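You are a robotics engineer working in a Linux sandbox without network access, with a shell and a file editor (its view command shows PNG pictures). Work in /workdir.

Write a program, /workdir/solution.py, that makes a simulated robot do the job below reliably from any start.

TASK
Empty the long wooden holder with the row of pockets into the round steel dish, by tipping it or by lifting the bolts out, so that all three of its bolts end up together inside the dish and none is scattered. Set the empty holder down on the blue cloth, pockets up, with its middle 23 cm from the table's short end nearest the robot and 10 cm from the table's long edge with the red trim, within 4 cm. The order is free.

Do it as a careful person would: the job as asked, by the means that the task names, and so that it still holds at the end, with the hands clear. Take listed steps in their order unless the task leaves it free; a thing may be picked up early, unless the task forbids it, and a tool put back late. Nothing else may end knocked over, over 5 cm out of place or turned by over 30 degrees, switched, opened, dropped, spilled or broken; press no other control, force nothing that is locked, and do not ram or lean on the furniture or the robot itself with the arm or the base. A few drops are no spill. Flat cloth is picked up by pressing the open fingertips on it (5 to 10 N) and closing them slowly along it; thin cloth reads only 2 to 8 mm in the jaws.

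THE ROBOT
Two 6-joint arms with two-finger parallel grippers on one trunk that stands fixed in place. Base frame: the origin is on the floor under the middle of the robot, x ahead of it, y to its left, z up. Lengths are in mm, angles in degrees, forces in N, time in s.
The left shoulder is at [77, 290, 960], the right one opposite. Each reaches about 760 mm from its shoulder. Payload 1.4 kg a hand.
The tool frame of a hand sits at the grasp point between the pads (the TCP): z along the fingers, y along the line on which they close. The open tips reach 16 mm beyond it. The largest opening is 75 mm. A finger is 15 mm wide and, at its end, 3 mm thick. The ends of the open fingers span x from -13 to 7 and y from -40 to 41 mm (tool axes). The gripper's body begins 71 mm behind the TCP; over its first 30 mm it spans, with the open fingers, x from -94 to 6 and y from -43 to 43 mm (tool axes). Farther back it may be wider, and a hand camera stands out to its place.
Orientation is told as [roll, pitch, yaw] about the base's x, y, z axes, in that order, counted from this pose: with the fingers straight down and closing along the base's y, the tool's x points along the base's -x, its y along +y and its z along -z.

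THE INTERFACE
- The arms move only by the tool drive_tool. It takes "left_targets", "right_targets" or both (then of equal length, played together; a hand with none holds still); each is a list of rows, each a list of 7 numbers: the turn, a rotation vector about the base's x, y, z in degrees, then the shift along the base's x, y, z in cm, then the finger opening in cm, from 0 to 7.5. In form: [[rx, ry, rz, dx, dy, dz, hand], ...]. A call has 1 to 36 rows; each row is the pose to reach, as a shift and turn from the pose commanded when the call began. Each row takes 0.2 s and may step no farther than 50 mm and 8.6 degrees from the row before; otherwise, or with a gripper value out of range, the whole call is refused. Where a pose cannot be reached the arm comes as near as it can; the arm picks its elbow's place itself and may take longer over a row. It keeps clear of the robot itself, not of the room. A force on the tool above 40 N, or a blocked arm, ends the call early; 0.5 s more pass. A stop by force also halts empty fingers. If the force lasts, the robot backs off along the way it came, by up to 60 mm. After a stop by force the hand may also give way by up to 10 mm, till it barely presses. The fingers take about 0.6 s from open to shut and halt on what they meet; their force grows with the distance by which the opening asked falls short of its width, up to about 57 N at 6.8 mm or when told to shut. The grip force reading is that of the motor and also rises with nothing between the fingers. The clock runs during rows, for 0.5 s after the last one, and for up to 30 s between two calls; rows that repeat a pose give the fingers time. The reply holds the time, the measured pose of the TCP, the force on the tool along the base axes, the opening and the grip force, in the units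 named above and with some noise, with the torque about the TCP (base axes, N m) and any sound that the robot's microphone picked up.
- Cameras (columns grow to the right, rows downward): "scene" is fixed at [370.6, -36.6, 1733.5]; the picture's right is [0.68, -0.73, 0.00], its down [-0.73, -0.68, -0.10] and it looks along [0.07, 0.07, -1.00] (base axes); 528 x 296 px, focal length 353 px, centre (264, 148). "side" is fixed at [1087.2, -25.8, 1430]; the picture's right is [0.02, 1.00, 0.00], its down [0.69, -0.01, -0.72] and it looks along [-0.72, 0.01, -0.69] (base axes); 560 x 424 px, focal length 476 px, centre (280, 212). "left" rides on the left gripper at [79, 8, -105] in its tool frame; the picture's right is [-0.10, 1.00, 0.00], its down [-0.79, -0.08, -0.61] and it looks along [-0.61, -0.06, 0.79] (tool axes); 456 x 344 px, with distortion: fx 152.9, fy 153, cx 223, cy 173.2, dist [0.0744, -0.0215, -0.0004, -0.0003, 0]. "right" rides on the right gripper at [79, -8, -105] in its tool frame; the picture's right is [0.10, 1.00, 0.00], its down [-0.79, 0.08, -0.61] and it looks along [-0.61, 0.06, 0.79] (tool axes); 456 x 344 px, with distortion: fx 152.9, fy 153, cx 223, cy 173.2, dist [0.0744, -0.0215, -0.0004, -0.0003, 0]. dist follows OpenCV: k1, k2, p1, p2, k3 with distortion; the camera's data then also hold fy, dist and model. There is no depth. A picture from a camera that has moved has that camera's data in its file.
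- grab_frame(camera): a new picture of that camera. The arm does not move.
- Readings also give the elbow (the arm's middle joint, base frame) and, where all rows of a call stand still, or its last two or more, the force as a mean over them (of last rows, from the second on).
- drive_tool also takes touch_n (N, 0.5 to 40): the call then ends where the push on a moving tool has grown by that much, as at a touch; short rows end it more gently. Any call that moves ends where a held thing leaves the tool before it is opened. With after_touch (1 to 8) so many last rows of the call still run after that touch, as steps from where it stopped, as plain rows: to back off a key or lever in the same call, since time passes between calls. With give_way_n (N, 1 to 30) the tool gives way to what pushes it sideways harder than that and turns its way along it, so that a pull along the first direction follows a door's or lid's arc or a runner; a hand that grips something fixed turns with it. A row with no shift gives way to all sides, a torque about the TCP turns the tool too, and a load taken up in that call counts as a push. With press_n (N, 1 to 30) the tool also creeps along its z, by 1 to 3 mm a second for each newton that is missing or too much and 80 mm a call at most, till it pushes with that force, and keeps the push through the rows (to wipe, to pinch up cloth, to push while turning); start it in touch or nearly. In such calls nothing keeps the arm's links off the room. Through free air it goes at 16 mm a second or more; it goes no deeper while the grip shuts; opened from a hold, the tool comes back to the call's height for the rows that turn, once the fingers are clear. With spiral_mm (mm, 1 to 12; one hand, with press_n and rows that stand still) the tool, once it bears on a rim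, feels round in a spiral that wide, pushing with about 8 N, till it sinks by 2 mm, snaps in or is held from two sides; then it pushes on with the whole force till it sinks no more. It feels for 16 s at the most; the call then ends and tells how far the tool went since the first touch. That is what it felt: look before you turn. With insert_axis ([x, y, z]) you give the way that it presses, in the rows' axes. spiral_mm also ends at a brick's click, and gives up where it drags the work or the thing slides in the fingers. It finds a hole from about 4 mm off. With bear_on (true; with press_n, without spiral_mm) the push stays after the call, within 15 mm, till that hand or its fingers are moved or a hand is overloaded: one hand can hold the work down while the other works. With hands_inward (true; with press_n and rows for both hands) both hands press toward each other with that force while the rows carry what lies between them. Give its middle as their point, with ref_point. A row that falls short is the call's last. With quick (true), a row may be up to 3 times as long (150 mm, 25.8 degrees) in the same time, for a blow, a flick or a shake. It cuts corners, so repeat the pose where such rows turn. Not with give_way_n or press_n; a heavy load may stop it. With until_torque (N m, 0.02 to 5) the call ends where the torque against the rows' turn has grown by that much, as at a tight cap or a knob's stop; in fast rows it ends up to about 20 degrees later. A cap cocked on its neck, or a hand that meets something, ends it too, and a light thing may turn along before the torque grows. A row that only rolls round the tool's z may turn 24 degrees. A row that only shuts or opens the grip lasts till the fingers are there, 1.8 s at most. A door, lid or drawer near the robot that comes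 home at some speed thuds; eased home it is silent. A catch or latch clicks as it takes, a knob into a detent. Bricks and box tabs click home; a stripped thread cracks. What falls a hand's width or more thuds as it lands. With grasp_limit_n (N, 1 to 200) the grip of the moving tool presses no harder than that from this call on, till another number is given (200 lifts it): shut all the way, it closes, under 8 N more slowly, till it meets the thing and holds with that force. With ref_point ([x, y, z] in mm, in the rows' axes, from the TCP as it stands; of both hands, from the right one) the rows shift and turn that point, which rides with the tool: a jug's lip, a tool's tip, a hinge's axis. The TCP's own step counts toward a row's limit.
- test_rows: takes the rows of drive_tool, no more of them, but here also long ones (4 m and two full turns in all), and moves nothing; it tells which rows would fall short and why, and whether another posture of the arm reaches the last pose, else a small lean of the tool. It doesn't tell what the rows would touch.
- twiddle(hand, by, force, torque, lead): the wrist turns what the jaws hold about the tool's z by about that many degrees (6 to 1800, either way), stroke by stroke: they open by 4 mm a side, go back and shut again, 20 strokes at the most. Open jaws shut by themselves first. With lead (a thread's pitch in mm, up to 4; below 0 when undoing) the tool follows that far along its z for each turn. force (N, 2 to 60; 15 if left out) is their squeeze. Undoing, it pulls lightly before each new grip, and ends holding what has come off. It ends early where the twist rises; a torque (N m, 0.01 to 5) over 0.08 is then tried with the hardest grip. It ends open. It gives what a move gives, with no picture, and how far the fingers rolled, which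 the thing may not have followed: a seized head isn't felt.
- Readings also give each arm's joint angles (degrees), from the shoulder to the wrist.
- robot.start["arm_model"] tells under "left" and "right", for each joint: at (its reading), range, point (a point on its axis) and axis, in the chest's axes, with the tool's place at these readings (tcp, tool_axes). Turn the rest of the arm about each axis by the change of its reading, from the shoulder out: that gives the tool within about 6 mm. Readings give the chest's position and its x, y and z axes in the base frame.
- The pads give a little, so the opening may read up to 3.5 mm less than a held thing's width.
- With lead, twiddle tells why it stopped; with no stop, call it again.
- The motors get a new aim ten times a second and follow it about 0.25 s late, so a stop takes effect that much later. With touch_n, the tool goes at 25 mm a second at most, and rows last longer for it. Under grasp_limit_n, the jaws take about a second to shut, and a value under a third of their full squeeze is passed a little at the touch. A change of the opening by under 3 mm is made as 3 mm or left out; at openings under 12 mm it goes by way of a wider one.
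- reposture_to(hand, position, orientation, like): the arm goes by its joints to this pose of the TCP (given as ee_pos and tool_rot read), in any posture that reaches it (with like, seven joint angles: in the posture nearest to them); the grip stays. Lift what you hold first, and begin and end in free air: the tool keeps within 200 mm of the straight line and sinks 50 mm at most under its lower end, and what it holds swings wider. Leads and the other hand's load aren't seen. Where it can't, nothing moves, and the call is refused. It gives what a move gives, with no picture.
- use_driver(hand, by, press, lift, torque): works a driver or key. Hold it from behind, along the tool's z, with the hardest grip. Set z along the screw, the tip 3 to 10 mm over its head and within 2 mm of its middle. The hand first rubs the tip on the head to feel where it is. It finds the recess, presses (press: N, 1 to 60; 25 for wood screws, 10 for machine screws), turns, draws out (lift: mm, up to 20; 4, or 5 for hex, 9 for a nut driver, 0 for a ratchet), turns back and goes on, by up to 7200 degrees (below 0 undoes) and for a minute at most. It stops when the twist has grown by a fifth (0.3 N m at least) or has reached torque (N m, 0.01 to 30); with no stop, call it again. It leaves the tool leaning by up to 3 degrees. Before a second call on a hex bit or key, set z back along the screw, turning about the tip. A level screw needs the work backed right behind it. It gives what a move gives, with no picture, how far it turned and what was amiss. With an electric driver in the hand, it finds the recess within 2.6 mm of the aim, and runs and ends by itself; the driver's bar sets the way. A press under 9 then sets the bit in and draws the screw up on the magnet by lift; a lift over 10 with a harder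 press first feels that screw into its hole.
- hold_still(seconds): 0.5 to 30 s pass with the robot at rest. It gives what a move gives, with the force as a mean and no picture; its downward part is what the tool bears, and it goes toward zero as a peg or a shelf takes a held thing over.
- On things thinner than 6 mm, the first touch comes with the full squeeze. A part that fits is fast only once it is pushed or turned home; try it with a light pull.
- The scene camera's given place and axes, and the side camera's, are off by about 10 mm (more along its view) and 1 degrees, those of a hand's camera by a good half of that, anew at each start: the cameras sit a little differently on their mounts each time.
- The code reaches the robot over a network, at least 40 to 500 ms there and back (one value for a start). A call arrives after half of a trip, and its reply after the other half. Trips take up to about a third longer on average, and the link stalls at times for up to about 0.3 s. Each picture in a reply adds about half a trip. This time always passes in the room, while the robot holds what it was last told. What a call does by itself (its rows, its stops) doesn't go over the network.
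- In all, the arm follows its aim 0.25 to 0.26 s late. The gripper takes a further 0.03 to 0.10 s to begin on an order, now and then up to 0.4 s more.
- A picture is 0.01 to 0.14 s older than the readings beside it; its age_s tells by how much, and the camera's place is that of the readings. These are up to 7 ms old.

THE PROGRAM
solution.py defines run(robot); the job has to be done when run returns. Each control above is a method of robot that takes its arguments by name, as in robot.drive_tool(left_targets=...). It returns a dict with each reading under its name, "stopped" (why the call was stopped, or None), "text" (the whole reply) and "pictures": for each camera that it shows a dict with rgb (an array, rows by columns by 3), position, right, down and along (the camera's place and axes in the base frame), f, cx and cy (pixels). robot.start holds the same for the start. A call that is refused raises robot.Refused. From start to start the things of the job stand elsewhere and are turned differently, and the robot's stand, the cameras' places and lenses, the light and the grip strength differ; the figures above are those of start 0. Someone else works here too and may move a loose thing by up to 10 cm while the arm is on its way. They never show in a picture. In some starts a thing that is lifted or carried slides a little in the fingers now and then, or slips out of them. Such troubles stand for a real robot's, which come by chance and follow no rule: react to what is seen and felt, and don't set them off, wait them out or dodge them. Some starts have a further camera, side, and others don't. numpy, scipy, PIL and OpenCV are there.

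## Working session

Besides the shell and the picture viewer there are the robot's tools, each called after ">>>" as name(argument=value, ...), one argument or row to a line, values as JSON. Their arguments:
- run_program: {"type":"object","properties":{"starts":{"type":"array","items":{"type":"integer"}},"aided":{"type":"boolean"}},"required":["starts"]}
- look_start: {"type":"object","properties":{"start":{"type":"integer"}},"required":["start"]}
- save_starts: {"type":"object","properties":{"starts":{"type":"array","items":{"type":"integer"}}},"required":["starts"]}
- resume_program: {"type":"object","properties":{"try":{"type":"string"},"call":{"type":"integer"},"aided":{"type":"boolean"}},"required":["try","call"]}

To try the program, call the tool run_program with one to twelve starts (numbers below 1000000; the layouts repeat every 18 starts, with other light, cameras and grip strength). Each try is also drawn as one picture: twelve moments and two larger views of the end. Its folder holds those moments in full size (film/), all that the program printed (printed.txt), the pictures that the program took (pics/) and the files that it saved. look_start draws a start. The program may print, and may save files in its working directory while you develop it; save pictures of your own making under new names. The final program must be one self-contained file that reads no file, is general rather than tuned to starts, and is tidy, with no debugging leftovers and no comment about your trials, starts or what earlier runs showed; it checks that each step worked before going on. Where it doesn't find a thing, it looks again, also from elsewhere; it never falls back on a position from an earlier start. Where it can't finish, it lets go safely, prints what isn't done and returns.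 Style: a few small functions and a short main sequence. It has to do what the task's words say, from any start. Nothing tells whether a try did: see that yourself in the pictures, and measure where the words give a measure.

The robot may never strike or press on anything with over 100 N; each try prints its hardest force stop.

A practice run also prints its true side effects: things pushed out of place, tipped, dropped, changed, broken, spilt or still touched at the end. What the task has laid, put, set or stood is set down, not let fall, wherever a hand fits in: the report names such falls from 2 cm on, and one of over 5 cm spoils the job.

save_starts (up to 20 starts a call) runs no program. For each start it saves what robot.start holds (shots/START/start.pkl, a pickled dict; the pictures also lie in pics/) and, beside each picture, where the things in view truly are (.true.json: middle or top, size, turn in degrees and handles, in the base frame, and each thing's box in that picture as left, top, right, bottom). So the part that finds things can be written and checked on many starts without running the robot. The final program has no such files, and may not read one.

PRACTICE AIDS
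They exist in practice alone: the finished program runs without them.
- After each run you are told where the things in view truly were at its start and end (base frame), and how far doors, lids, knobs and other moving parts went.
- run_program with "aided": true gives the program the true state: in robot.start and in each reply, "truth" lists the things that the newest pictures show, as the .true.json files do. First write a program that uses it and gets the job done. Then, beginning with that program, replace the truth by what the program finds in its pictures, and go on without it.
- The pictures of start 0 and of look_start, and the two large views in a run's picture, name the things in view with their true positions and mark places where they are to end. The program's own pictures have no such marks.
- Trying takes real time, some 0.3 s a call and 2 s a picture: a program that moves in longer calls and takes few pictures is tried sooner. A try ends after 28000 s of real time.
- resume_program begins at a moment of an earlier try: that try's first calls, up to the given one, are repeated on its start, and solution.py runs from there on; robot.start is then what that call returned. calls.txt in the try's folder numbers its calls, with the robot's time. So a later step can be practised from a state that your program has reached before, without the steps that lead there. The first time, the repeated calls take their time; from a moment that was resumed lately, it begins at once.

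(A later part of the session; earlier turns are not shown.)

View /workdir/dev/sd.png

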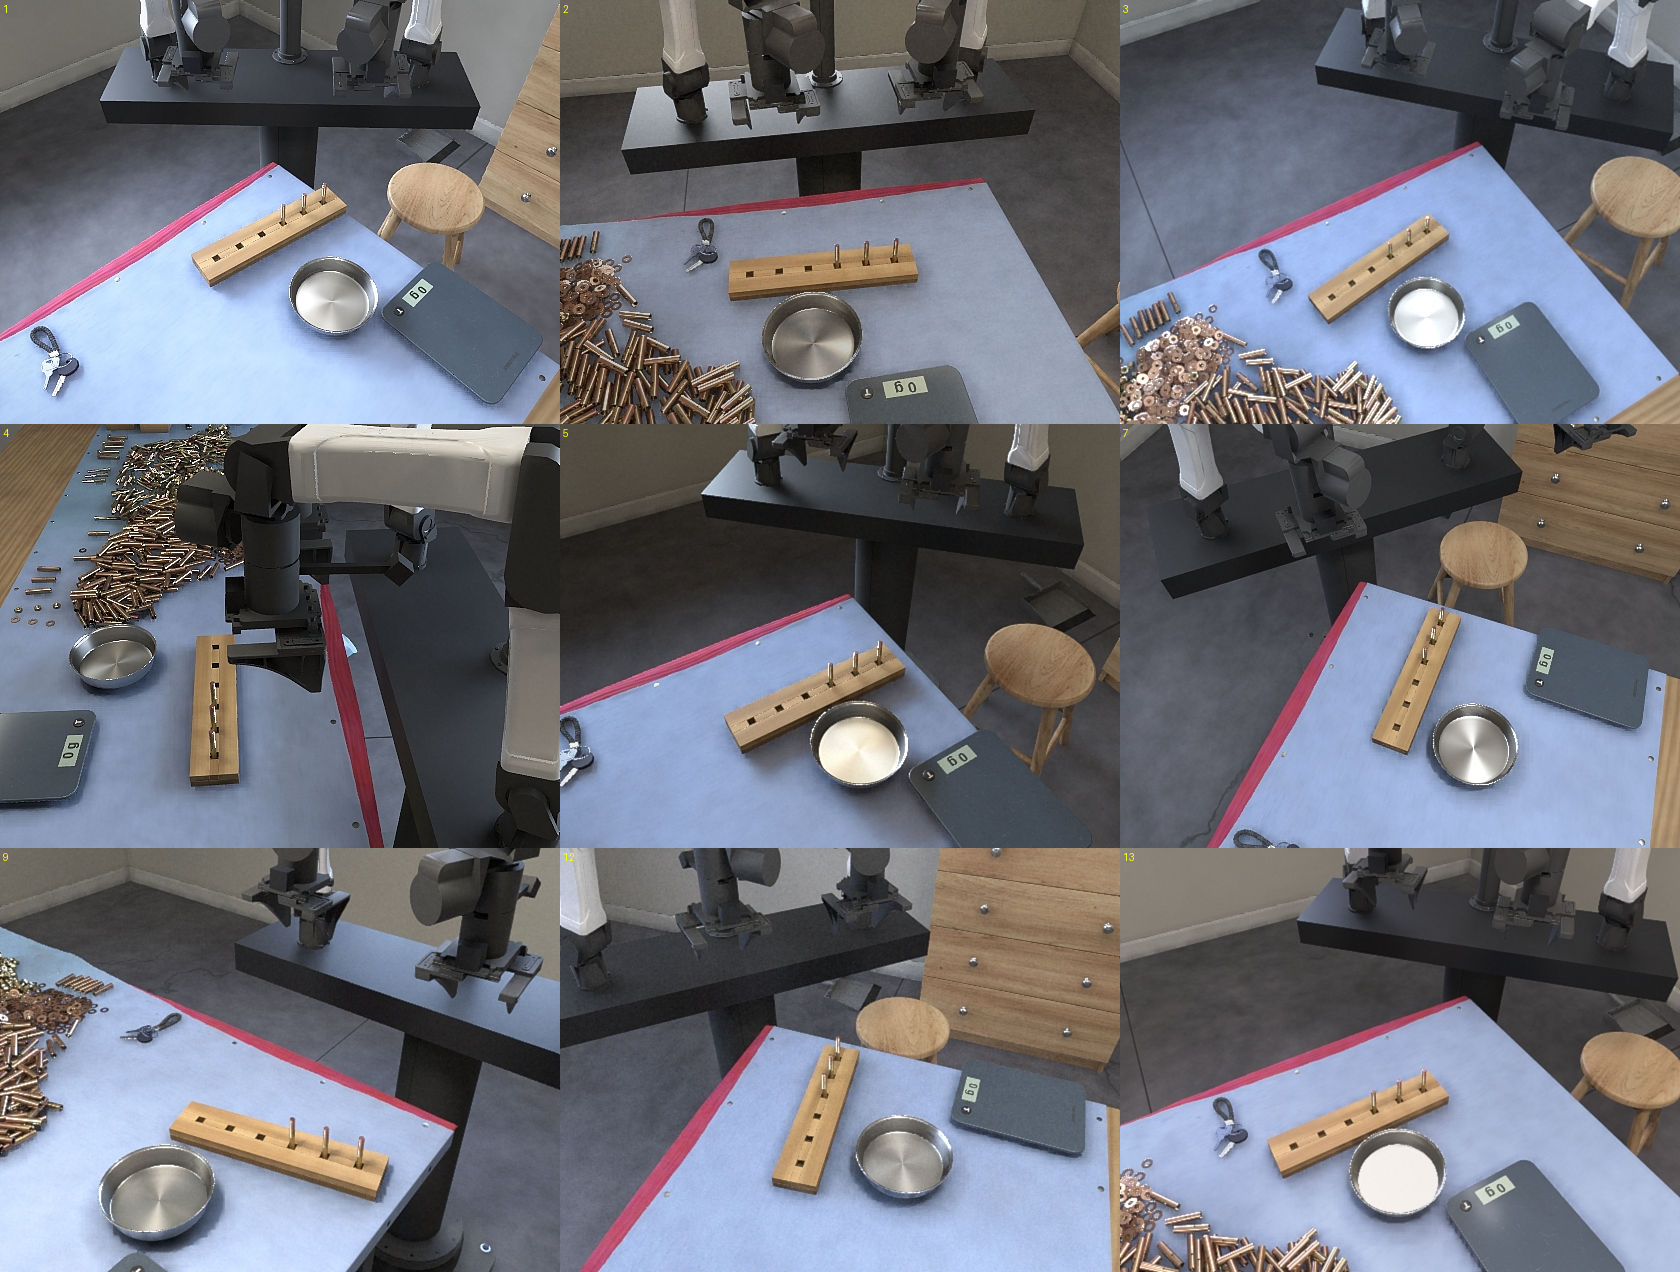

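View /workdir/dev/z.png

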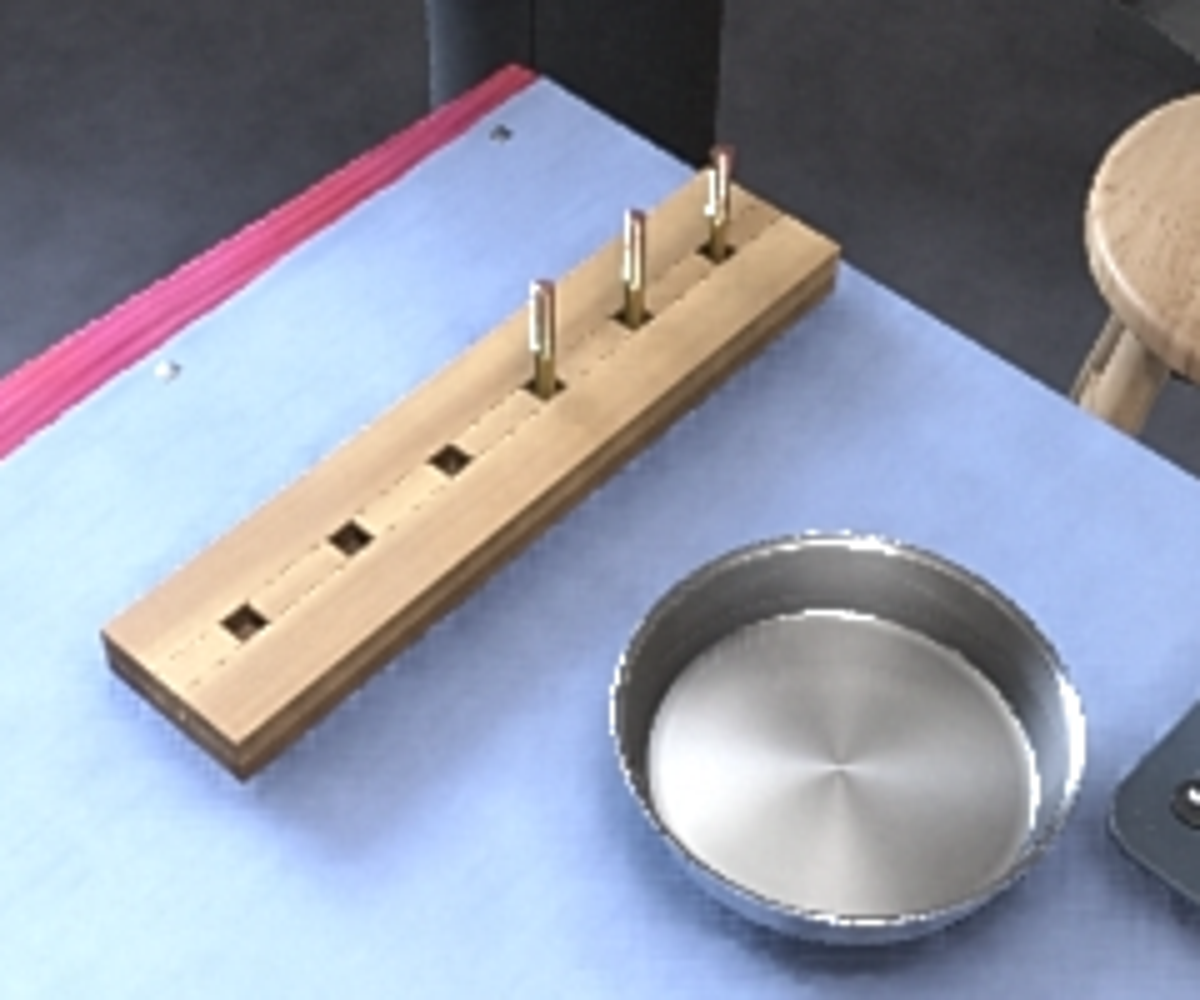

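>>> look_start(
  start=2,
)

```text
t: 0.0
left_ee_pos: [309.8, 125.3, 993.5]
left_tool_rot: [0.2, -0.3, -0.1]
left_contact_force: [0.1, -0.2, -1.1]
left_moment: [0.01, 0.01, 0.03]
left_width: 75.0
left_grip_force: 0.1
left_joint angles: [30.9, 15.4, 0.0, 84.0, 80.5, 90.3, 30.8]
left_elbow: [137.1, 254.0, 1214.8]
right_ee_pos: [307.1, -128.1, 993.3]
right_tool_rot: [0.3, 0.1, 0.1]
right_contact_force: [0.3, -0.1, -0.3]
right_moment: [0.0, 0.0, 0.01]
right_width: 75.0
right_grip_force: 0.1
right_joint angles: [30.4, 14.5, 0.0, 85.2, 80.2, 89.7, 30.3]
right_elbow: [134.1, -256.0, 1216.1]
chest position: [-0.3, -0.1, 960.0]
chest axes: [[1.0, -0.0002, 0.0], [0.0002, 1.0, 0.0], [0.0, 0.0, 1.0]]
pictures: runs/002_start2/pics/000_scene.png, runs/002_start2/pics/000_right.png, runs/002_start2/pics/000_left.png, runs/002_start2/pics/000_side.png
```

View /workdir/runs/002_start2/pics/000_scene.png

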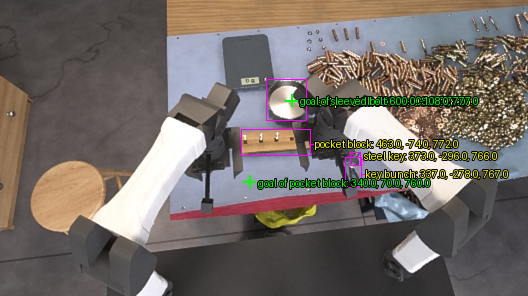

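View /workdir/runs/002_start2/pics/000_side.png

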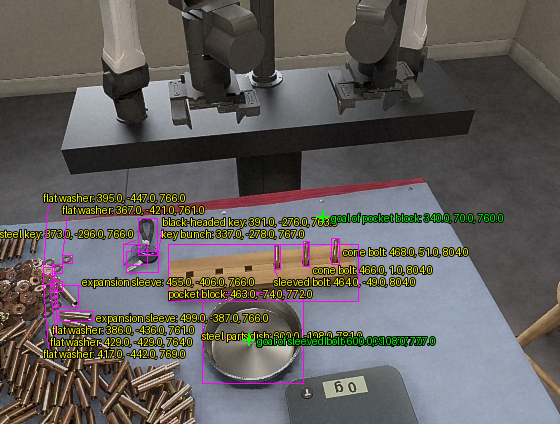

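View /workdir/runs/002_start2/pics/000_right.png

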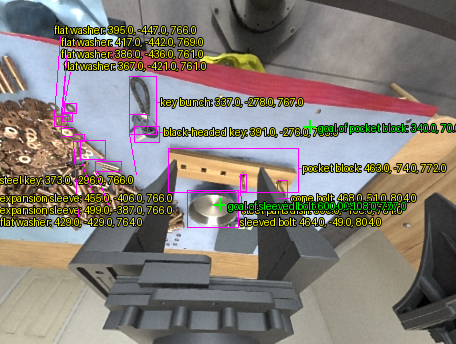

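```bash
cd /workdir; python3 - <<'E'
from PIL import Image,ImageDraw
import pickle,numpy as np
def L(i,c): return pickle.load(open(f'/workdir/shots/{i}/start.pkl','rb'))['pictures'][c]
W=Image.new('RGB',(1640,760))
p=L(4,'side'); a=(np.clip((p['rgb']/255.)**0.55,0,1)*255).astype(np.uint8)
im=Image.fromarray(a).crop((170,60,450,290)).resize((840,690),Image.BICUBIC)
d=ImageDraw.Draw(im)
def pr(P):
    v=np.array(P)-p['position']; z=v@p['along']; return ((p['cx']+p['f']*(v@p['right'])/z-170)*3,(p['cy']+p['f']*(v@p['down'])/z-60)*3)
s=pickle.load(open(f'/workdir/shots/4/start.pkl','rb'));T=np.array(s['left_ee_pos']);print(s['left_tool_rot'])
R=np.diag([-1,1,-1.])
for q in [(-13,40,16),(7,40,16),(-94,43,-71),(6,43,-71),(-94,43,-101),(6,43,-101),(79,8,-105),(0,0,0)]:
    x,y=pr(T+R@np.array(q));d.ellipse((x-3,y-3,x+3,y+3),fill='red')
W.paste(im,(0,0))
p=L(2,'right'); a=(np.clip((p['rgb']/255.)**0.7,0,1)*255).astype(np.uint8)
W.paste(Image.fromarray(a).crop((50,100,400,344)).resize((800,558),Image.BICUBIC),(840,0))
W.save('dev/z.png')
E
```

```text
[-0.4, 0.0, 0.0]
```

View /workdir/dev/z.png

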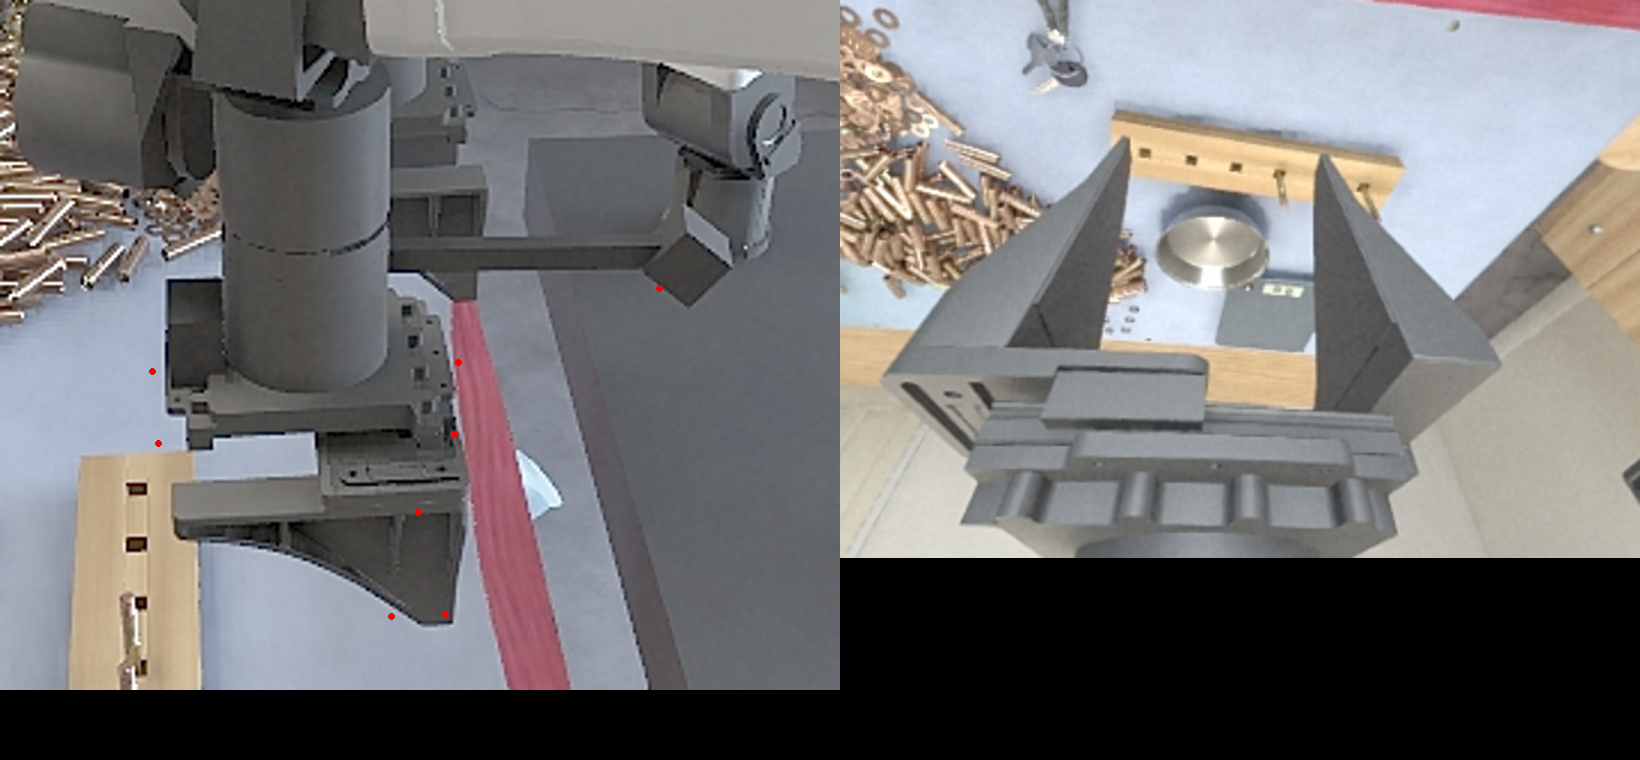

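```bash
cd /workdir; cat > dev/kin.py <<'E'
import numpy as np,pickle,json,glob
from scipy.spatial.transform import Rotation as Rot
DOWN=np.diag([-1.,1,-1])
def rotm(v): return Rot.from_rotvec(np.asarray(v,float),degrees=True).as_matrix()
class Arm:
    def __init__(s,start,side):
        m=start['arm_model'][side]; C=np.array(start['chest axes']).T; o=np.array(start['chest position'])
        k=[i for i,a in enumerate(m['axis']) if np.linalg.norm(a)>.5]
        s.k=k
        s.at=np.array(m['at'])[k]; s.rng=np.array(m['range'])[k]
        s.pt=np.array(m['point'])[k]@C.T+o; s.ax=np.array(m['axis'])[k]@C.T; s.ax/=np.linalg.norm(s.ax,axis=1)[:,None]
        s.tcp=C@np.array(m['tcp'])+o; s.R=Rot.from_matrix(C@np.array(m['tool_axes']).T).as_matrix()
    def fk(s,q):
        R=np.eye(3);t=np.zeros(3);P=[];A=[]
        Rs=Rot.from_rotvec(s.ax*(q-s.at)[:,None],degrees=True).as_matrix()
        for Ri,p,a in zip(Rs,s.pt,s.ax):
            P.append(R@p+t);A.append(R@a)
            t=t+R@(p-Ri@p);R=R@Ri
        return R@s.tcp+t,R@s.R,np.array(P),np.array(A)
    def ik(s,p,R,q,margin=0):
        q=np.array(q,float)
        for it in range(60):
            pp,RR,P,A=s.fk(q)
            e=np.r_[p-pp,200*Rot.from_matrix(R@RR.T).as_rotvec()]
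            if np.linalg.norm(e)<.2: break
            J=np.r_[np.cross(A,pp-P).T,200*A.T]
            d=np.degrees(J.T@np.linalg.solve(J@J.T+100*np.eye(6),e))
            d*=min(1,20/abs(d).max())
            q=np.clip(q+d,s.rng[:,0]+margin,s.rng[:,1]-margin)
        return q,np.linalg.norm(e)
def load(i):
    s=pickle.load(open(f'/workdir/shots/{i}/start.pkl','rb'))
    th={}
    for f in sorted(glob.glob(f'/workdir/shots/{i}/pics/*.true.json')):
        for t in json.load(open(f))['things']:
            th[(t['name'],tuple(t.get('centre',t.get('top'))))]=t
    return s,list(th.values())
E
cat > dev/reach.py <<'E'
from kin import *
s,th=load(0)
a=Arm(s,'left')
print(a.pt,a.ax,a.tcp,a.R)
p,R,P,A=a.fk(np.array([0,0,90,0,90,0.]));print(p,R.round(2),P.round(1),A.round(2),sep='\n')
# max reach radially at z=800 for tilt, roll
for tilt in (0,10,20,30,40,50,60):
    out=[]
    for roll in (0,30,60,90,110):
        R=rotm([0,-tilt,0])@rotm([0,0,roll])@DOWN
        q=np.array([0,30,90,30,90,roll*1.]);best=None;mn=None
        for r in range(200,800,5):
            q2,e=a.ik(np.array([60+r,300,800.]),R,q,4)
            if e<1: 
                best=r;q=q2;qq=q2
                mn=mn or r
        cam=(R@np.array([79,8,-105]))[2]
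        out.append(f'{mn}-{best} cam{cam:.0f}')
    print(tilt,out,qq.round())
E
cd dev; python3 reach.py
```

```text
[[  59.98     300.024    918.8    ]
 [  77.08412  289.73084  959.7    ]
 [ 137.79876  253.15512 1214.     ]
 [ 353.25068  123.44128 1233.8    ]
 [ 387.25888  102.95488 1159.9    ]
 [ 353.4508   123.14136 1124.5    ]] [[ 0.          0.         -1.        ]
 [ 0.51576988  0.85672716  0.        ]
 [ 0.51576988  0.85672716  0.        ]
 [ 0.51576988  0.85672716  0.        ]
 [ 0.85672305 -0.5157674   0.00310006]
 [-0.00110167  0.00419952  0.99999058]] [309.65092 122.82384 993.4    ] [[-0.99999217  0.00380224  0.00109284]
 [ 0.00379762  0.99998396 -0.0042018 ]
 [-0.0011088  -0.00419761 -0.99999058]]
[ 565.32714507  300.22340571 1239.77975568]
[[-0. -0.  1.]
 [-0.  1.  0.]
 [-1. -0. -0.]]
[[  60.   300.   918.8]
 [  79.9  300.   959.7]
 [  80.   300.  1223.7]
 [ 325.   300.1 1283.7]
 [ 399.   300.1 1323.2]
 [ 434.3  300.1 1283.7]]
[[ 0.  0. -1.]
 [-0.  1.  0.]
 [-0.  1.  0.]
 [-0.  1. -0.]
 [ 0.  0.  1.]
 [-1. -0.  0.]]
0 ['200-485 cam105', '200-490 cam105', '200-505 cam105', '200-525 cam105', '200-540 cam105'] [ -4.  75.  27.  79.  90. 105.]
10 ['200-525 cam90', '200-530 cam91', '200-550 cam95', '200-570 cam102', '200-585 cam107'] [ -4.  78.  21.  71.  89. 106.]
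20 ['200-570 cam72', '200-575 cam74', '200-590 cam83', '200-610 cam96', '200-625 cam105'] [ -4.  78.  25.  57.  89. 106.]
30 ['200-615 cam51', '200-620 cam55', '200-630 cam68', '225-650 cam87', '240-665 cam101'] [ -4.  81.  22.  46.  88. 106.]
40 ['230-655 cam30', '235-660 cam34', '250-670 cam51', '270-685 cam75', '285-700 cam93'] [ -4.  86.  19.  35.  87. 107.]
50 ['275-690 cam7', '280-695 cam12', '290-705 cam32', '300-715 cam61', '310-725 cam82'] [ -4.  86.  27.  18.  87. 107.]
60 ['310-720 cam-16', '310-725 cam-10', '315-730 cam12', '340-740 cam46', '365-745 cam69'] [ -4.  90.  26.   4.  87. 108.]/workdir/dev/kin.py:28: RuntimeWarning: divide by zero encountered in scalar divide
  d*=min(1,20/abs(d).max())
```

```bash
cd /workdir; cat > solution.py <<'E'
import numpy as np, pickle, time
from scipy.spatial.transform import Rotation as Rot
DOWN=np.diag([-1.,1,-1])
def rotm(v): return Rot.from_rotvec(np.asarray(v,float),degrees=True).as_matrix()
LOG=[]
def run(robot):
    st={'r':robot.start}
    def pose(h):
        r=st['r']; return np.array(r[h+'_ee_pos']),Rot.from_euler('xyz',r[h+'_tool_rot'],degrees=True).as_matrix()@DOWN
    def move(h,p,R,w,step=30,hold=1,**k):
        p0,R0=pose(h); rv=Rot.from_matrix(R@R0.T).as_rotvec(degrees=True); d=np.array(p)-p0
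        n=int(max(np.linalg.norm(d)/step,np.linalg.norm(rv)/7))+1
        rows=[[*(rv*min(i,n)/n),*(d*min(i,n)/n/10),w/10] for i in range(1,n+1+hold)]
        r=robot.drive_tool(**{h+'_targets':[[float(x) for x in a] for a in rows]},**k); st['r']=r
        p1,R1=pose(h)
        print(f"t={r['t']:.1f} n={n} err",(p1-p).round(1),Rot.from_matrix(R1@R.T).as_rotvec(degrees=True).round(1),'F',r[h+'_contact_force'],r[h+'_width'],r['stopped'],list(r['pictures']),r[h+'_joint angles'])
        return r
    def look(c):
        r=robot.grab_frame(camera=c); LOG.append(r); return r
    T={t['name']:t for t in robot.start['truth']}
    b=T['pocket block']; c=np.array(b['centre']); R=rotm([0,0,b['yaw']])@DOWN
    r=move('right',[200,-450,1000],DOWN,75); print(r['text']); print([k for k in r])
    u=R@[-1,0,0]
    for z in (960,900,860):
        p=c-60*u; p[2]=z
        for i in range(3): move('left',p,R,75)
        r=look('left')
    print(r['text']); print([k for k in r])
    for d in ([2,0,0],[2,0,0],[-2,0,0],[-2,0,0],[0,2,0],[0,2,0],[0,-2,0],[0,-2,0],[0,0,2],[0,0,2],[0,0,-2],[0,0,-2]):
        p0,R0=pose('left')
        r=robot.drive_tool(left_targets=[[0,0,0,*[x/10 for x in d],7.5]]*2); st['r']=r
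        p1,R1=pose('left'); print(d,(p1-p0).round(1),Rot.from_matrix(R1@R0.T).as_rotvec(degrees=True).round(1),r['left_contact_force'])
    look('left');look('side');look('scene')
    for w in (40,20,0):
        move('left',c*[1,1,0]+[0,0,900],rotm([0,0,b['yaw']])@rotm([0,25,0])@DOWN,w,hold=4); look('left')
    look('side')
    for yaw in (0,90):
        move('left',[520,100,900],rotm([0,0,yaw])@DOWN,30,hold=4); look('left');look('side')
    pickle.dump(LOG,open('log.pkl','wb'))
E
```

```text
(no output)
```

>>> run_program(
  starts=[0],
  aided=true,
)

```text
start 0: the program ran to its end; ended at 41 s after 41 calls; force stops 0; side effects: none; picture: runs/003_start0/film.png
truly, at the start (base frame, mm): cone bolt middle [400.0, 47.0, 804.0], turned -44.0 degrees; steel parts dish middle [635.0, 72.0, 781.0], turned -45.0 degrees; cone bolt middle [436.0, 12.0, 804.0], turned -24.0 degrees; sleeved bolt middle [473.0, -22.0, 804.0], turned -4.0 degrees; pocket block middle [491.0, -39.0, 772.0], turned -44.0 degrees; left end of the cloth top [552.0, -56.0, 760.0], turned -45.0 degrees; digital scale tare button middle [655.0, 185.0, 779.0], slid to -0.0 (shut 0.0, open 2.0)
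truly, at the end (base frame, mm): cone bolt middle [400.0, 47.0, 804.0], turned -44.0 degrees; steel parts dish middle [635.0, 72.0, 781.0], turned -45.0 degrees; cone bolt middle [436.0, 12.0, 804.0], turned -24.0 degrees; sleeved bolt middle [473.0, -22.0, 804.0], turned -4.0 degrees; pocket block middle [491.0, -39.0, 772.0], turned -44.0 degrees; left end of the cloth top [552.0, -56.0, 760.0], turned -45.0 degrees; digital scale tare button middle [655.0, 185.0, 779.0], slid to -0.0 (shut 0.0, open 2.0); digital scale middle [677.0, 285.0, 769.0], turned -45.0 degrees
truly, parts that move: digital scale tare button slides from 0 (shut) to 2 (open) mm: -0 at the start, -0 to -0 on the way, -0 at the end
[-5.6, 4.1, -2.6] 75.0 None [] [35.0, 38.3, 0.0, 53.5, 87.3, 89.8, 14.4]
t=5.7 n=4 err [-70.9  60.8  15.8] [-0.7 -0.3 22.4] F [-5.3, 4.3, -3.3] 75.0 None [] [35.1, 39.7, 0.0, 51.8, 87.8, 89.8, 13.5]
t=6.7 n=4 err [-69.4  59.4  14.3] [-0.7 -0.4 21.4] F [-5.4, 4.5, -2.7] 75.0 None [] [35.3, 40.2, 0.0, 51.2, 87.7, 89.7, 12.6]
t=8.1 n=4 err [-52.2  46.   54.5] [-0.9 -0.6 16.2] F [-4.0, 3.3, -1.6] 75.0 None [] [35.9, 46.7, 0.0, 44.6, 87.7, 89.7, 8.1]
t=9.0 n=3 err [-46.7  41.3  47.9] [-1.  -0.7 14.2] F [-5.4, 3.8, -0.7] 75.0 None [] [36.1, 49.0, 0.0, 42.1, 87.8, 89.7, 6.3]
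t=10.0 n=3 err [-42.6  36.9  42.7] [-1.2 -0.9 12.7] F [2.8, -1.4, 0.7] 75.0 None [] [36.4, 50.7, 0.0, 40.1, 87.7, 89.7, 5.1]
t=11.5 n=4 err [-25.8  22.   47.1] [-0.8 -0.8  7.3] F [-5.8, 4.9, -1.0] 75.0 None [] [37.2, 59.7, 0.0, 31.4, 87.8, 89.9, 0.5]
t=12.4 n=2 err [-22.5  19.   36.5] [-0.7 -0.7  5.8] F [-6.3, 4.6, -2.1] 75.0 None [] [37.3, 61.6, 0.0, 30.3, 87.1, 89.9, -0.9]
t=13.3 n=2 err [-17.1  14.4  27.1] [-1.1 -1.1  4.4] F [-7.7, 6.6, -1.4] 75.0 None [] [37.5, 64.2, 0.0, 27.2, 87.1, 89.9, -2.1]
taken
['stopped', 'text', 'taken', 'truth', 'pictures']
[2, 0, 0] [ 1.6 -0.5 -0.3] [-0.1 -0.1 -0.1] [-3.7, 3.2, -0.2]
[2, 0, 0] [ 0.9 -0.4 -0.3] [-0.1 -0.1 -0.1] [-4.7, 3.9, -0.5]
[-2, 0, 0] [ 0.  -0.3  0. ] [0. 0. 0.] [-1.8, 1.2, 0.4]
[-2, 0, 0] [-2.7  1.5 -6.7] [0.7 0.8 0. ] [2.5, -1.2, -0.4]
[0, 2, 0] [-0.9  1.7 -2.5] [ 0.3  0.3 -0. ] [5.8, -4.9, 0.2]
[0, 2, 0] [-0.9  1.6 -0.4] [ 0.1  0.1 -0.1] [5.5, -4.0, 0.6]
[0, -2, 0] [-0.1 -1.   1. ] [-0.1 -0.1 -0. ] [-2.1, 1.0, -2.0]
[0, -2, 0] [ 2.6 -2.7  8. ] [-0.8 -0.9 -0.1] [-2.5, 0.3, 0.2]
[0, 0, 2] [0.1 0.1 0.1] [0. 0. 0.] [0.8, -1.8, 0.5]
[0, 0, 2] [-0.7  0.8  2. ] [ 0.1  0.1 -0. ] [-4.4, 3.6, -0.5]
[0, 0, -2] [ 0.7 -1.1  1.1] [-0.1 -0.2  0. ] [-1.9, 1.2, 0.0]
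[0, 0, -2] [ 0.7 -0.2 -2. ] [-0.1 -0.1 -0. ] [1.4, -1.2, 0.3]
t=29.4 n=4 err [-60.   56.2 -14.6] [-17.7 -19.5   4. ] F [1.0, -0.7, 1.6] 39.9 None [] [37.5, 65.0, 0.0, 26.1, 87.6, 89.9, -2.5]
t=31.1 n=4 err [-60.7  56.9 -19.7] [-17.3 -19.    4. ] F [2.6, -2.0, -0.1] 20.1 None [] [37.5, 65.0, 0.0, 27.4, 86.9, 89.9, -2.5]
t=32.5 n=4 err [-59.6  56.6 -16.1] [-17.4 -19.5   4. ] F [-8.1, 6.6, -1.5] 0.0 None [] [37.5, 65.0, 0.0, 26.4, 87.4, 90.0, -2.5]
t=34.4 n=6 err [-84.3 -77.8 -14.8] [ -0.4  -1.4 -37.5] F [-1.5, 0.3, 0.4] 30.0 None [] [36.6, 65.1, 0.0, 25.9, 87.6, 90.1, -0.9]
t=40.3 n=19 err [-0.8  1.9 -8.3] [0.2 0.9 0. ] F [0.1, 0.3, -1.3] 30.0 None [] [18.5, 55.2, 0.0, 43.7, 82.0, 89.9, 108.5]
```

```bash
cd /workdir/runs/003_start0; ls . pics; head -32 printed.txt; head -20 calls.txt
```

```text
.:
calls.txt
film
film.png
log.pkl
pics
printed.txt
solution.py

pics:
000_left.json
000_left.png
000_right.json
000_right.png
000_scene.json
000_scene.png
000_side.json
000_side.png
006_left.json
006_left.png
010_left.json
010_left.png
015_left.json
015_left.png
030_left.json
030_left.png
031_side.json
031_side.png
032_scene.json
032_scene.png
034_left.json
034_left.png
036_left.json
036_left.png
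038_left.json
038_left.png
039_side.json
039_side.png
042_left.json
042_left.png
043_side.json
043_side.png
046_left.json
046_left.png
047_side.json
047_side.png
t=3.3 n=12 err [-2.2  1.5 -1.3] [-0.3  0.5 -0.3] F [-3.9, 3.1, -3.8] 75.0 None [] [-38.9, -7.8, 0.0, 107.6, 80.4, 90.5, -38.6]
t: 3.3
left_ee_pos: [309.6, 122.8, 993.9]
left_tool_rot: [-0.2, -0.1, -0.2]
left_contact_force: [0.6, -0.3, 0.7]
left_moment: [-0.01, 0.01, 0.01]
left_width: 75.0
left_grip_force: 0.0
left_joint angles: [31.1, 15.6, 0.0, 83.7, 80.6, 89.8, 30.8]
left_elbow: [137.8, 253.1, 1213.9]
right_ee_pos: [197.8, -448.5, 998.7]
right_tool_rot: [-0.3, 0.5, -0.3]
right_contact_force: [-3.9, 3.1, -3.8]
right_moment: [-0.08, 0.04, -0.03]
right_width: 75.0
right_grip_force: 0.1
right_joint angles: [-38.9, -7.8, 0.0, 107.6, 80.4, 90.5, -38.6]
right_elbow: [48.0, -290.0, 1221.9]
right joints allow a turn about the tool's z of: [170.0, -80.0]
chest position: [0.1, -0.0, 959.7]
chest axes: [[1.0, 0.0, 0.0], [0.0, 1.0, 0.0], [0.0, 0.0, 1.0]]
['stopped', 'text', 't', 'left_ee_pos', 'left_tool_rot', 'left_contact_force', 'left_moment', 'left_width', 'left_grip_force', 'left_joint angles', 'left_elbow', 'right_ee_pos', 'right_tool_rot', 'right_contact_force', 'right_moment', 'right_width', 'right_grip_force', 'right_joint angles', 'right_elbow', "right joints allow a turn about the tool's z of", 'chest position', 'chest axes', 'truth', 'pictures']
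t=4.8 n=7 err [-74.   63.3  18.3] [-0.7 -0.4 23.3] F [-5.6, 4.1, -2.6] 75.0 None [] [35.0, 38.3, 0.0, 53.5, 87.3, 89.8, 14.4]
t=5.7 n=4 err [-70.9  60.8  15.8] [-0.7 -0.3 22.4] F [-5.3, 4.3, -3.3] 75.0 None [] [35.1, 39.7, 0.0, 51.8, 87.8, 89.8, 13.5]
t=6.7 n=4 err [-69.4  59.4  14.3] [-0.7 -0.4 21.4] F [-5.4, 4.5, -2.7] 75.0 None [] [35.3, 40.2, 0.0, 51.2, 87.7, 89.7, 12.6]
t=8.1 n=4 err [-52.2  46.   54.5] [-0.9 -0.6 16.2] F [-4.0, 3.3, -1.6] 75.0 None [] [35.9, 46.7, 0.0, 44.6, 87.7, 89.7, 8.1]
t=9.0 n=3 err [-46.7  41.3  47.9] [-1.  -0.7 14.2] F [-5.4, 3.8, -0.7] 75.0 None [] [36.1, 49.0, 0.0, 42.1, 87.8, 89.7, 6.3]
t=10.0 n=3 err [-42.6  36.9  42.7] [-1.2 -0.9 12.7] F [2.8, -1.4, 0.7] 75.0 None [] [36.4, 50.7, 0.0, 40.1, 87.7, 89.7, 5.1]
t=11.5 n=4 err [-25.8  22.   47.1] [-0.8 -0.8  7.3] F [-5.8, 4.9, -1.0] 75.0 None [] [37.2, 59.7, 0.0, 31.4, 87.8, 89.9, 0.5]
t=12.4 n=2 err [-22.5  19.   36.5] [-0.7 -0.7  5.8] F [-6.3, 4.6, -2.1] 75.0 None [] [37.3, 61.6, 0.0, 30.3, 87.1, 89.9, -0.9]
t=13.3 n=2 err [-17.1  14.4  27.1] [-1.1 -1.1  4.4] F [-7.7, 6.6, -1.4] 75.0 None [] [37.5, 64.2, 0.0, 27.2, 87.1, 89.9, -2.1]
taken
1 3.3 s drive_tool
2 4.8 s drive_tool
3 5.7 s drive_tool
4 6.7 s drive_tool
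5 6.9 s grab_frame
6 8.1 s drive_tool
7 9.0 s drive_tool
8 10.0 s drive_tool
9 10.3 s grab_frame
10 11.5 s drive_tool
11 12.4 s drive_tool
12 13.3 s drive_tool
13 13.6 s grab_frame
14 14.8 s drive_tool
15 15.9 s drive_tool
16 17.0 s drive_tool
17 18.1 s drive_tool
18 19.2 s drive_tool
19 20.4 s drive_tool
20 21.5 s drive_tool
```

View /workdir/runs/003_start0/film.png

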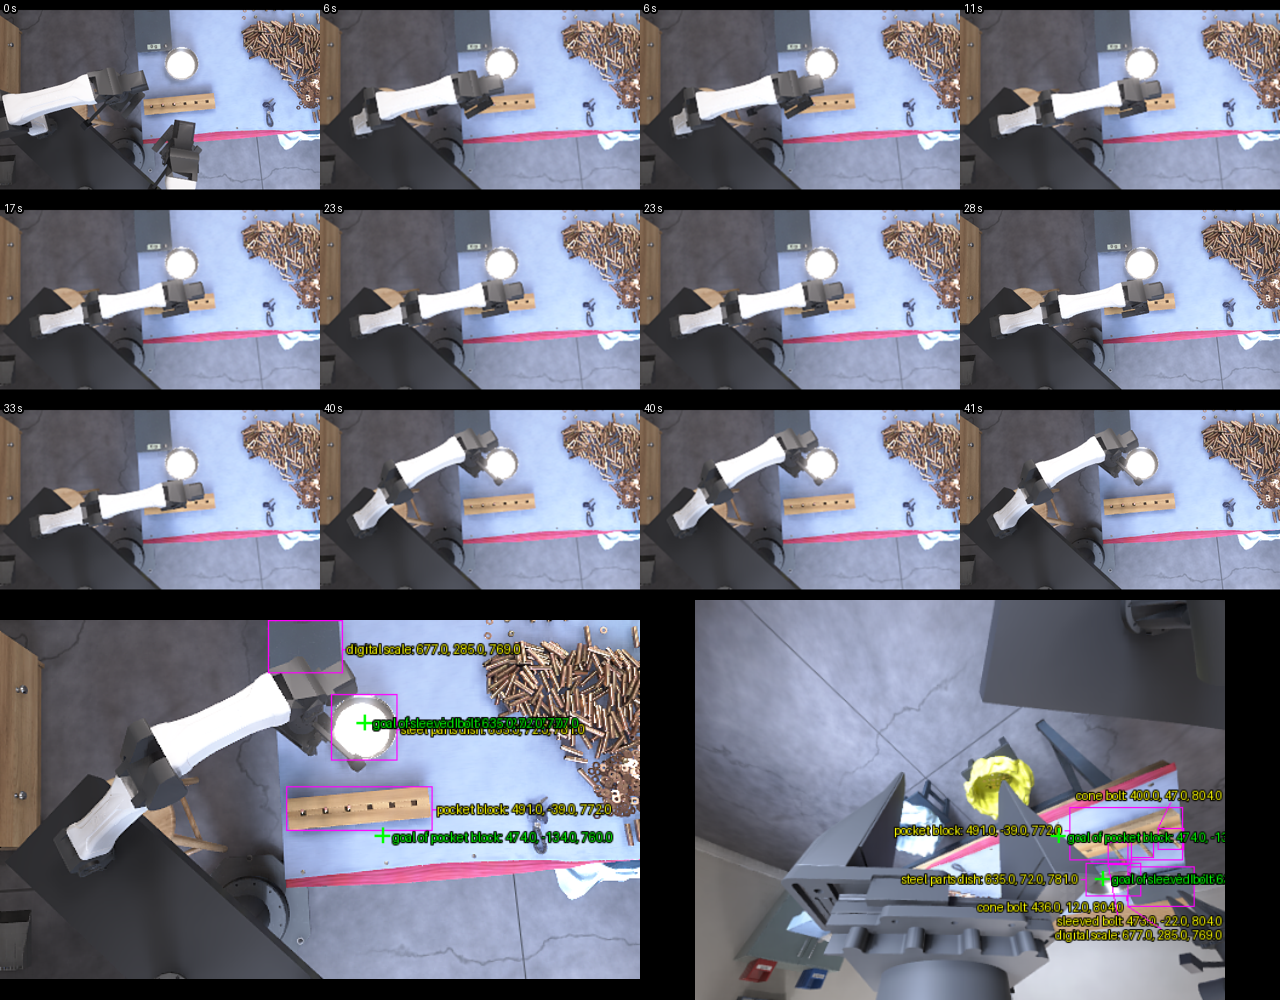

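```bash
cd /workdir; cat > dev/mont.py <<'E'
import sys
from PIL import Image,ImageDraw
def mont(files,out,cols=3,scale=1.0):
    ims=[Image.open(f).convert('RGB') if isinstance(f,str) else f for f in files]
    ims=[im.resize((int(im.width*scale),int(im.height*scale)),Image.BICUBIC) if scale!=1 else im for im in ims]
    w=max(i.width for i in ims);h=max(i.height for i in ims)
    W=Image.new('RGB',(w*min(cols,len(ims)),h*((len(ims)+cols-1)//cols)))
    for k,(im,f) in enumerate(zip(ims,files)):
        if isinstance(f,str): ImageDraw.Draw(im).text((3,3),f[-28:],fill='yellow')
        W.paste(im,(w*(k%cols),h*(k//cols)))
    W.save(out)
if __name__=='__main__': mont(sys.argv[3:],'/workdir/dev/z.png',int(sys.argv[1]),float(sys.argv[2]))
E
cd runs/003_start0/pics; python3 /workdir/dev/mont.py 2 1.6 010_left.png 030_left.png 038_left.png 046_left.png
```

```text
(no output)
```

View /workdir/dev/z.png

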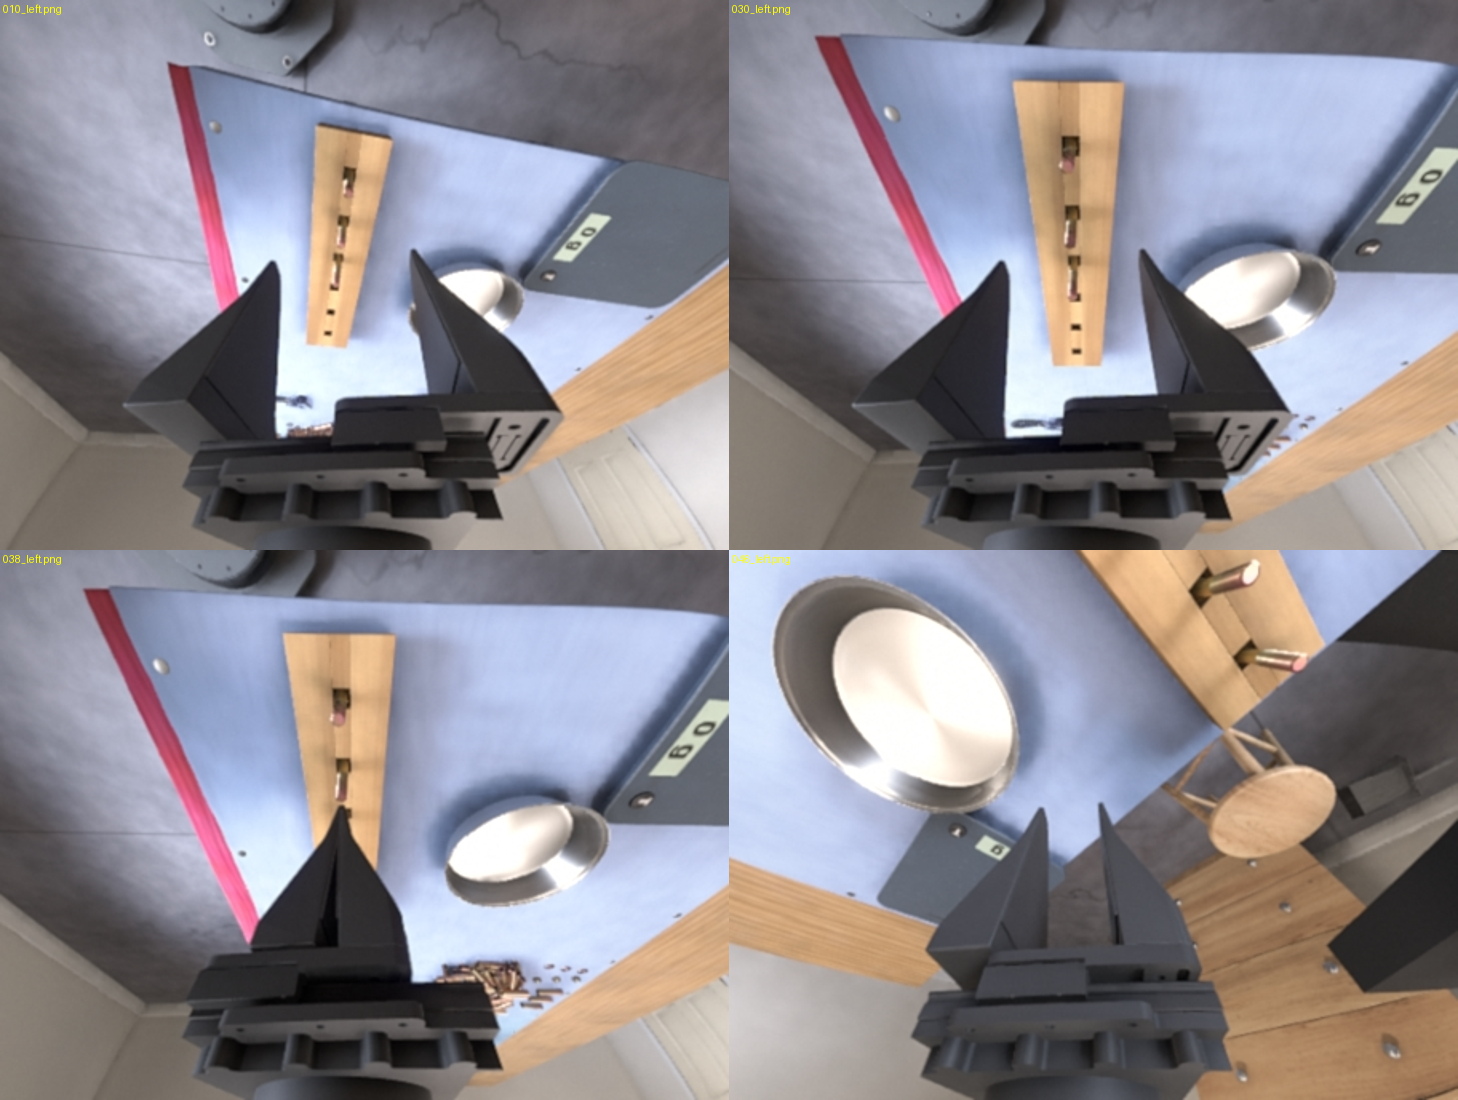

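```bash
cd /workdir; cat > dev/probe_head.py <<'E'
import numpy as np, pickle, time
from scipy.spatial.transform import Rotation as Rot
E
sed -n '3,31p' dev/kin.py | sed 's/abs(d).max())/max(abs(d).max(),1e-9))/' >> dev/probe_head.py; tail -5 dev/probe_head.py
cat dev/probe_head.py > solution.py; cat >> solution.py <<'E'
LOG=[];PICS=[]
def run(robot):
    st={'r':robot.start}
    A={h:Arm(robot.start,h) for h in ('left','right')}
    def pose(h):
        r=st['r']; return np.array(r[h+'_ee_pos']),Rot.from_euler('xyz',r[h+'_tool_rot'],degrees=True).as_matrix()@DOWN
    Q={h:A[h].at.copy() for h in A}; C={h:pose(h) for h in A}; W={h:75 for h in A}
    def goq(h,q,w=None,step=30,hold=1,tag=''):
        a=A[h]; W[h]=W[h] if w is None else w
        p0,R0=C[h]; p1,R1=a.fk(q)[:2]
        n=int(max(np.linalg.norm(p1-p0)/step*1.3,abs(q-Q[h]).max()/5,np.degrees(Rot.from_matrix(R1@R0.T).magnitude())/5))+1
        n=min(n,35-hold)
        rows=[]
        for i in range(1,n+1+hold):
            p,R=a.fk(Q[h]+(q-Q[h])*min(i,n)/n)[:2]
            rows.append([*Rot.from_matrix(R@R0.T).as_rotvec(degrees=True),*((p-p0)/10),W[h]/10])
        r=robot.drive_tool(**{h+'_targets':[[float(x) for x in a] for a in rows]}); st['r']=r
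        pm,Rm=pose(h); qm=np.array(r[h+'_joint angles'])[a.k]
        qi=a.ik(pm,Rm,qm)[0]
        LOG.append(dict(h=h,tag=tag,q0=Q[h],qc=q,qm=qm,qi=qi,pc=p1,pm=pm,F=r[h+'_contact_force'],text=r['text']))
        print(f"{h[0]} {tag} t={r['t']:.1f} n={n} dq",(q-Q[h]).round(1),'lag',(qm-q).round(1),'err',(pm-p1).round(1),'fk',(a.fk(qm)[0]-pm).round(1),r[h+'_contact_force'],r['stopped'])
        Q[h]=q;C[h]=(p1,R1)
    def go(h,p,R,**k):
        q,e=A[h].ik(np.array(p,float),R,Q[h],3)
        if e>1: print('unreach',p,e); return False
        goq(h,q,**k); return True
    def look(c):
        r=robot.grab_frame(camera=c); PICS.append(dict(cam=c,pic=r['pictures'][c],truth=r.get('truth'),pose=pose(c) if c in A else None,w=st['r'].get(c+'_width'),q=st['r'].get(c+'_joint angles')))
    PARK=np.array([-45,0,100,70,90,0.])
    T={}
    for h in A: goq(h,PARK,tag='park')
    look('scene')
    for t in robot.start['truth']+PICS[-1]['truth']: T[t['name']]=t
    b=T['pocket block']; c=np.array(b['centre']); d=np.array(T['steel parts dish']['centre'])
    rng=np.random.default_rng(1)
    for h in A:
        a=A[h]
        def best(p,cands):
            o=[]
            for cost,R in cands:
                az=np.degrees(np.arctan2(*(p-a.pt[0])[1::-1]))*np.sign(a.ax[0][2])
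                q,e=a.ik(p,R,np.array([az,50,60,60,90,0.]),6)
                if e<1: o.append((cost,q,R))
            return min(o,key=lambda x:x[0]) if o else None
        u=rotm([0,0,b['yaw']])[:,0]
        first=True
        for s,z in ((-125,900),(-75,870),(0,880)):
            p=c+s*u;p[2]=z
            o=best(p,[(abs(t)+f/18,rotm([0,0,b['yaw']+f])@rotm([0,t,0])@DOWN) for f in (0,180) for t in range(-30,31,5)])
            if o is None: print('none');continue
            if first:
                q=o[1].copy();q[1:]=PARK[1:];q[5]=o[1][5];goq(h,q,tag='via');first=False
            goq(h,o[1],tag='over',w=75); look(h)
            if s==-125:
                q0=o[1]
                for k in range(8):
                    goq(h,q0+rng.choice([-1,1],6)*rng.choice([0.5,1,2],6),tag='wig')
                    if k%4==3: look(h)
                for w in (50,25,0): goq(h,Q[h],w=w,hold=3); look(h)
        v=d-a.pt[0];az=np.degrees(np.arctan2(v[1],v[0]));v=rotm([0,0,az])[:,0]
        p=d-70*v;p[2]=900
        o=best(p,[(abs(t-45)+abs(abs(r)-90)/3,rotm([0,0,az])@rotm([0,-t,0])@rotm([0,0,r])@DOWN) for r in (-100,-90,90,100) for t in range(30,66,5)])
        if o:
            q=Q[h].copy();q[1]-=15;goq(h,q,tag='up')
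            q=o[1].copy();q[1]-=15;goq(h,q,tag='via',w=12)
            goq(h,o[1],tag='dish');look(h);look('side')
            go(h,p+[0,0,-40]+20*v,o[2],tag='dish2');look(h)
            goq(h,q,tag='up')
        q=Q[h].copy();q[1:]=PARK[1:];goq(h,q,tag='back',w=75)
        goq(h,PARK,tag='park')
    pickle.dump((LOG,PICS,T),open('log.pkl','wb'))
E
```

```text
            d=np.degrees(J.T@np.linalg.solve(J@J.T+100*np.eye(6),e))
            d*=min(1,20/max(abs(d).max(),1e-9))
            q=np.clip(q+d,s.rng[:,0]+margin,s.rng[:,1]-margin)
        return q,np.linalg.norm(e)
def load(i):
```

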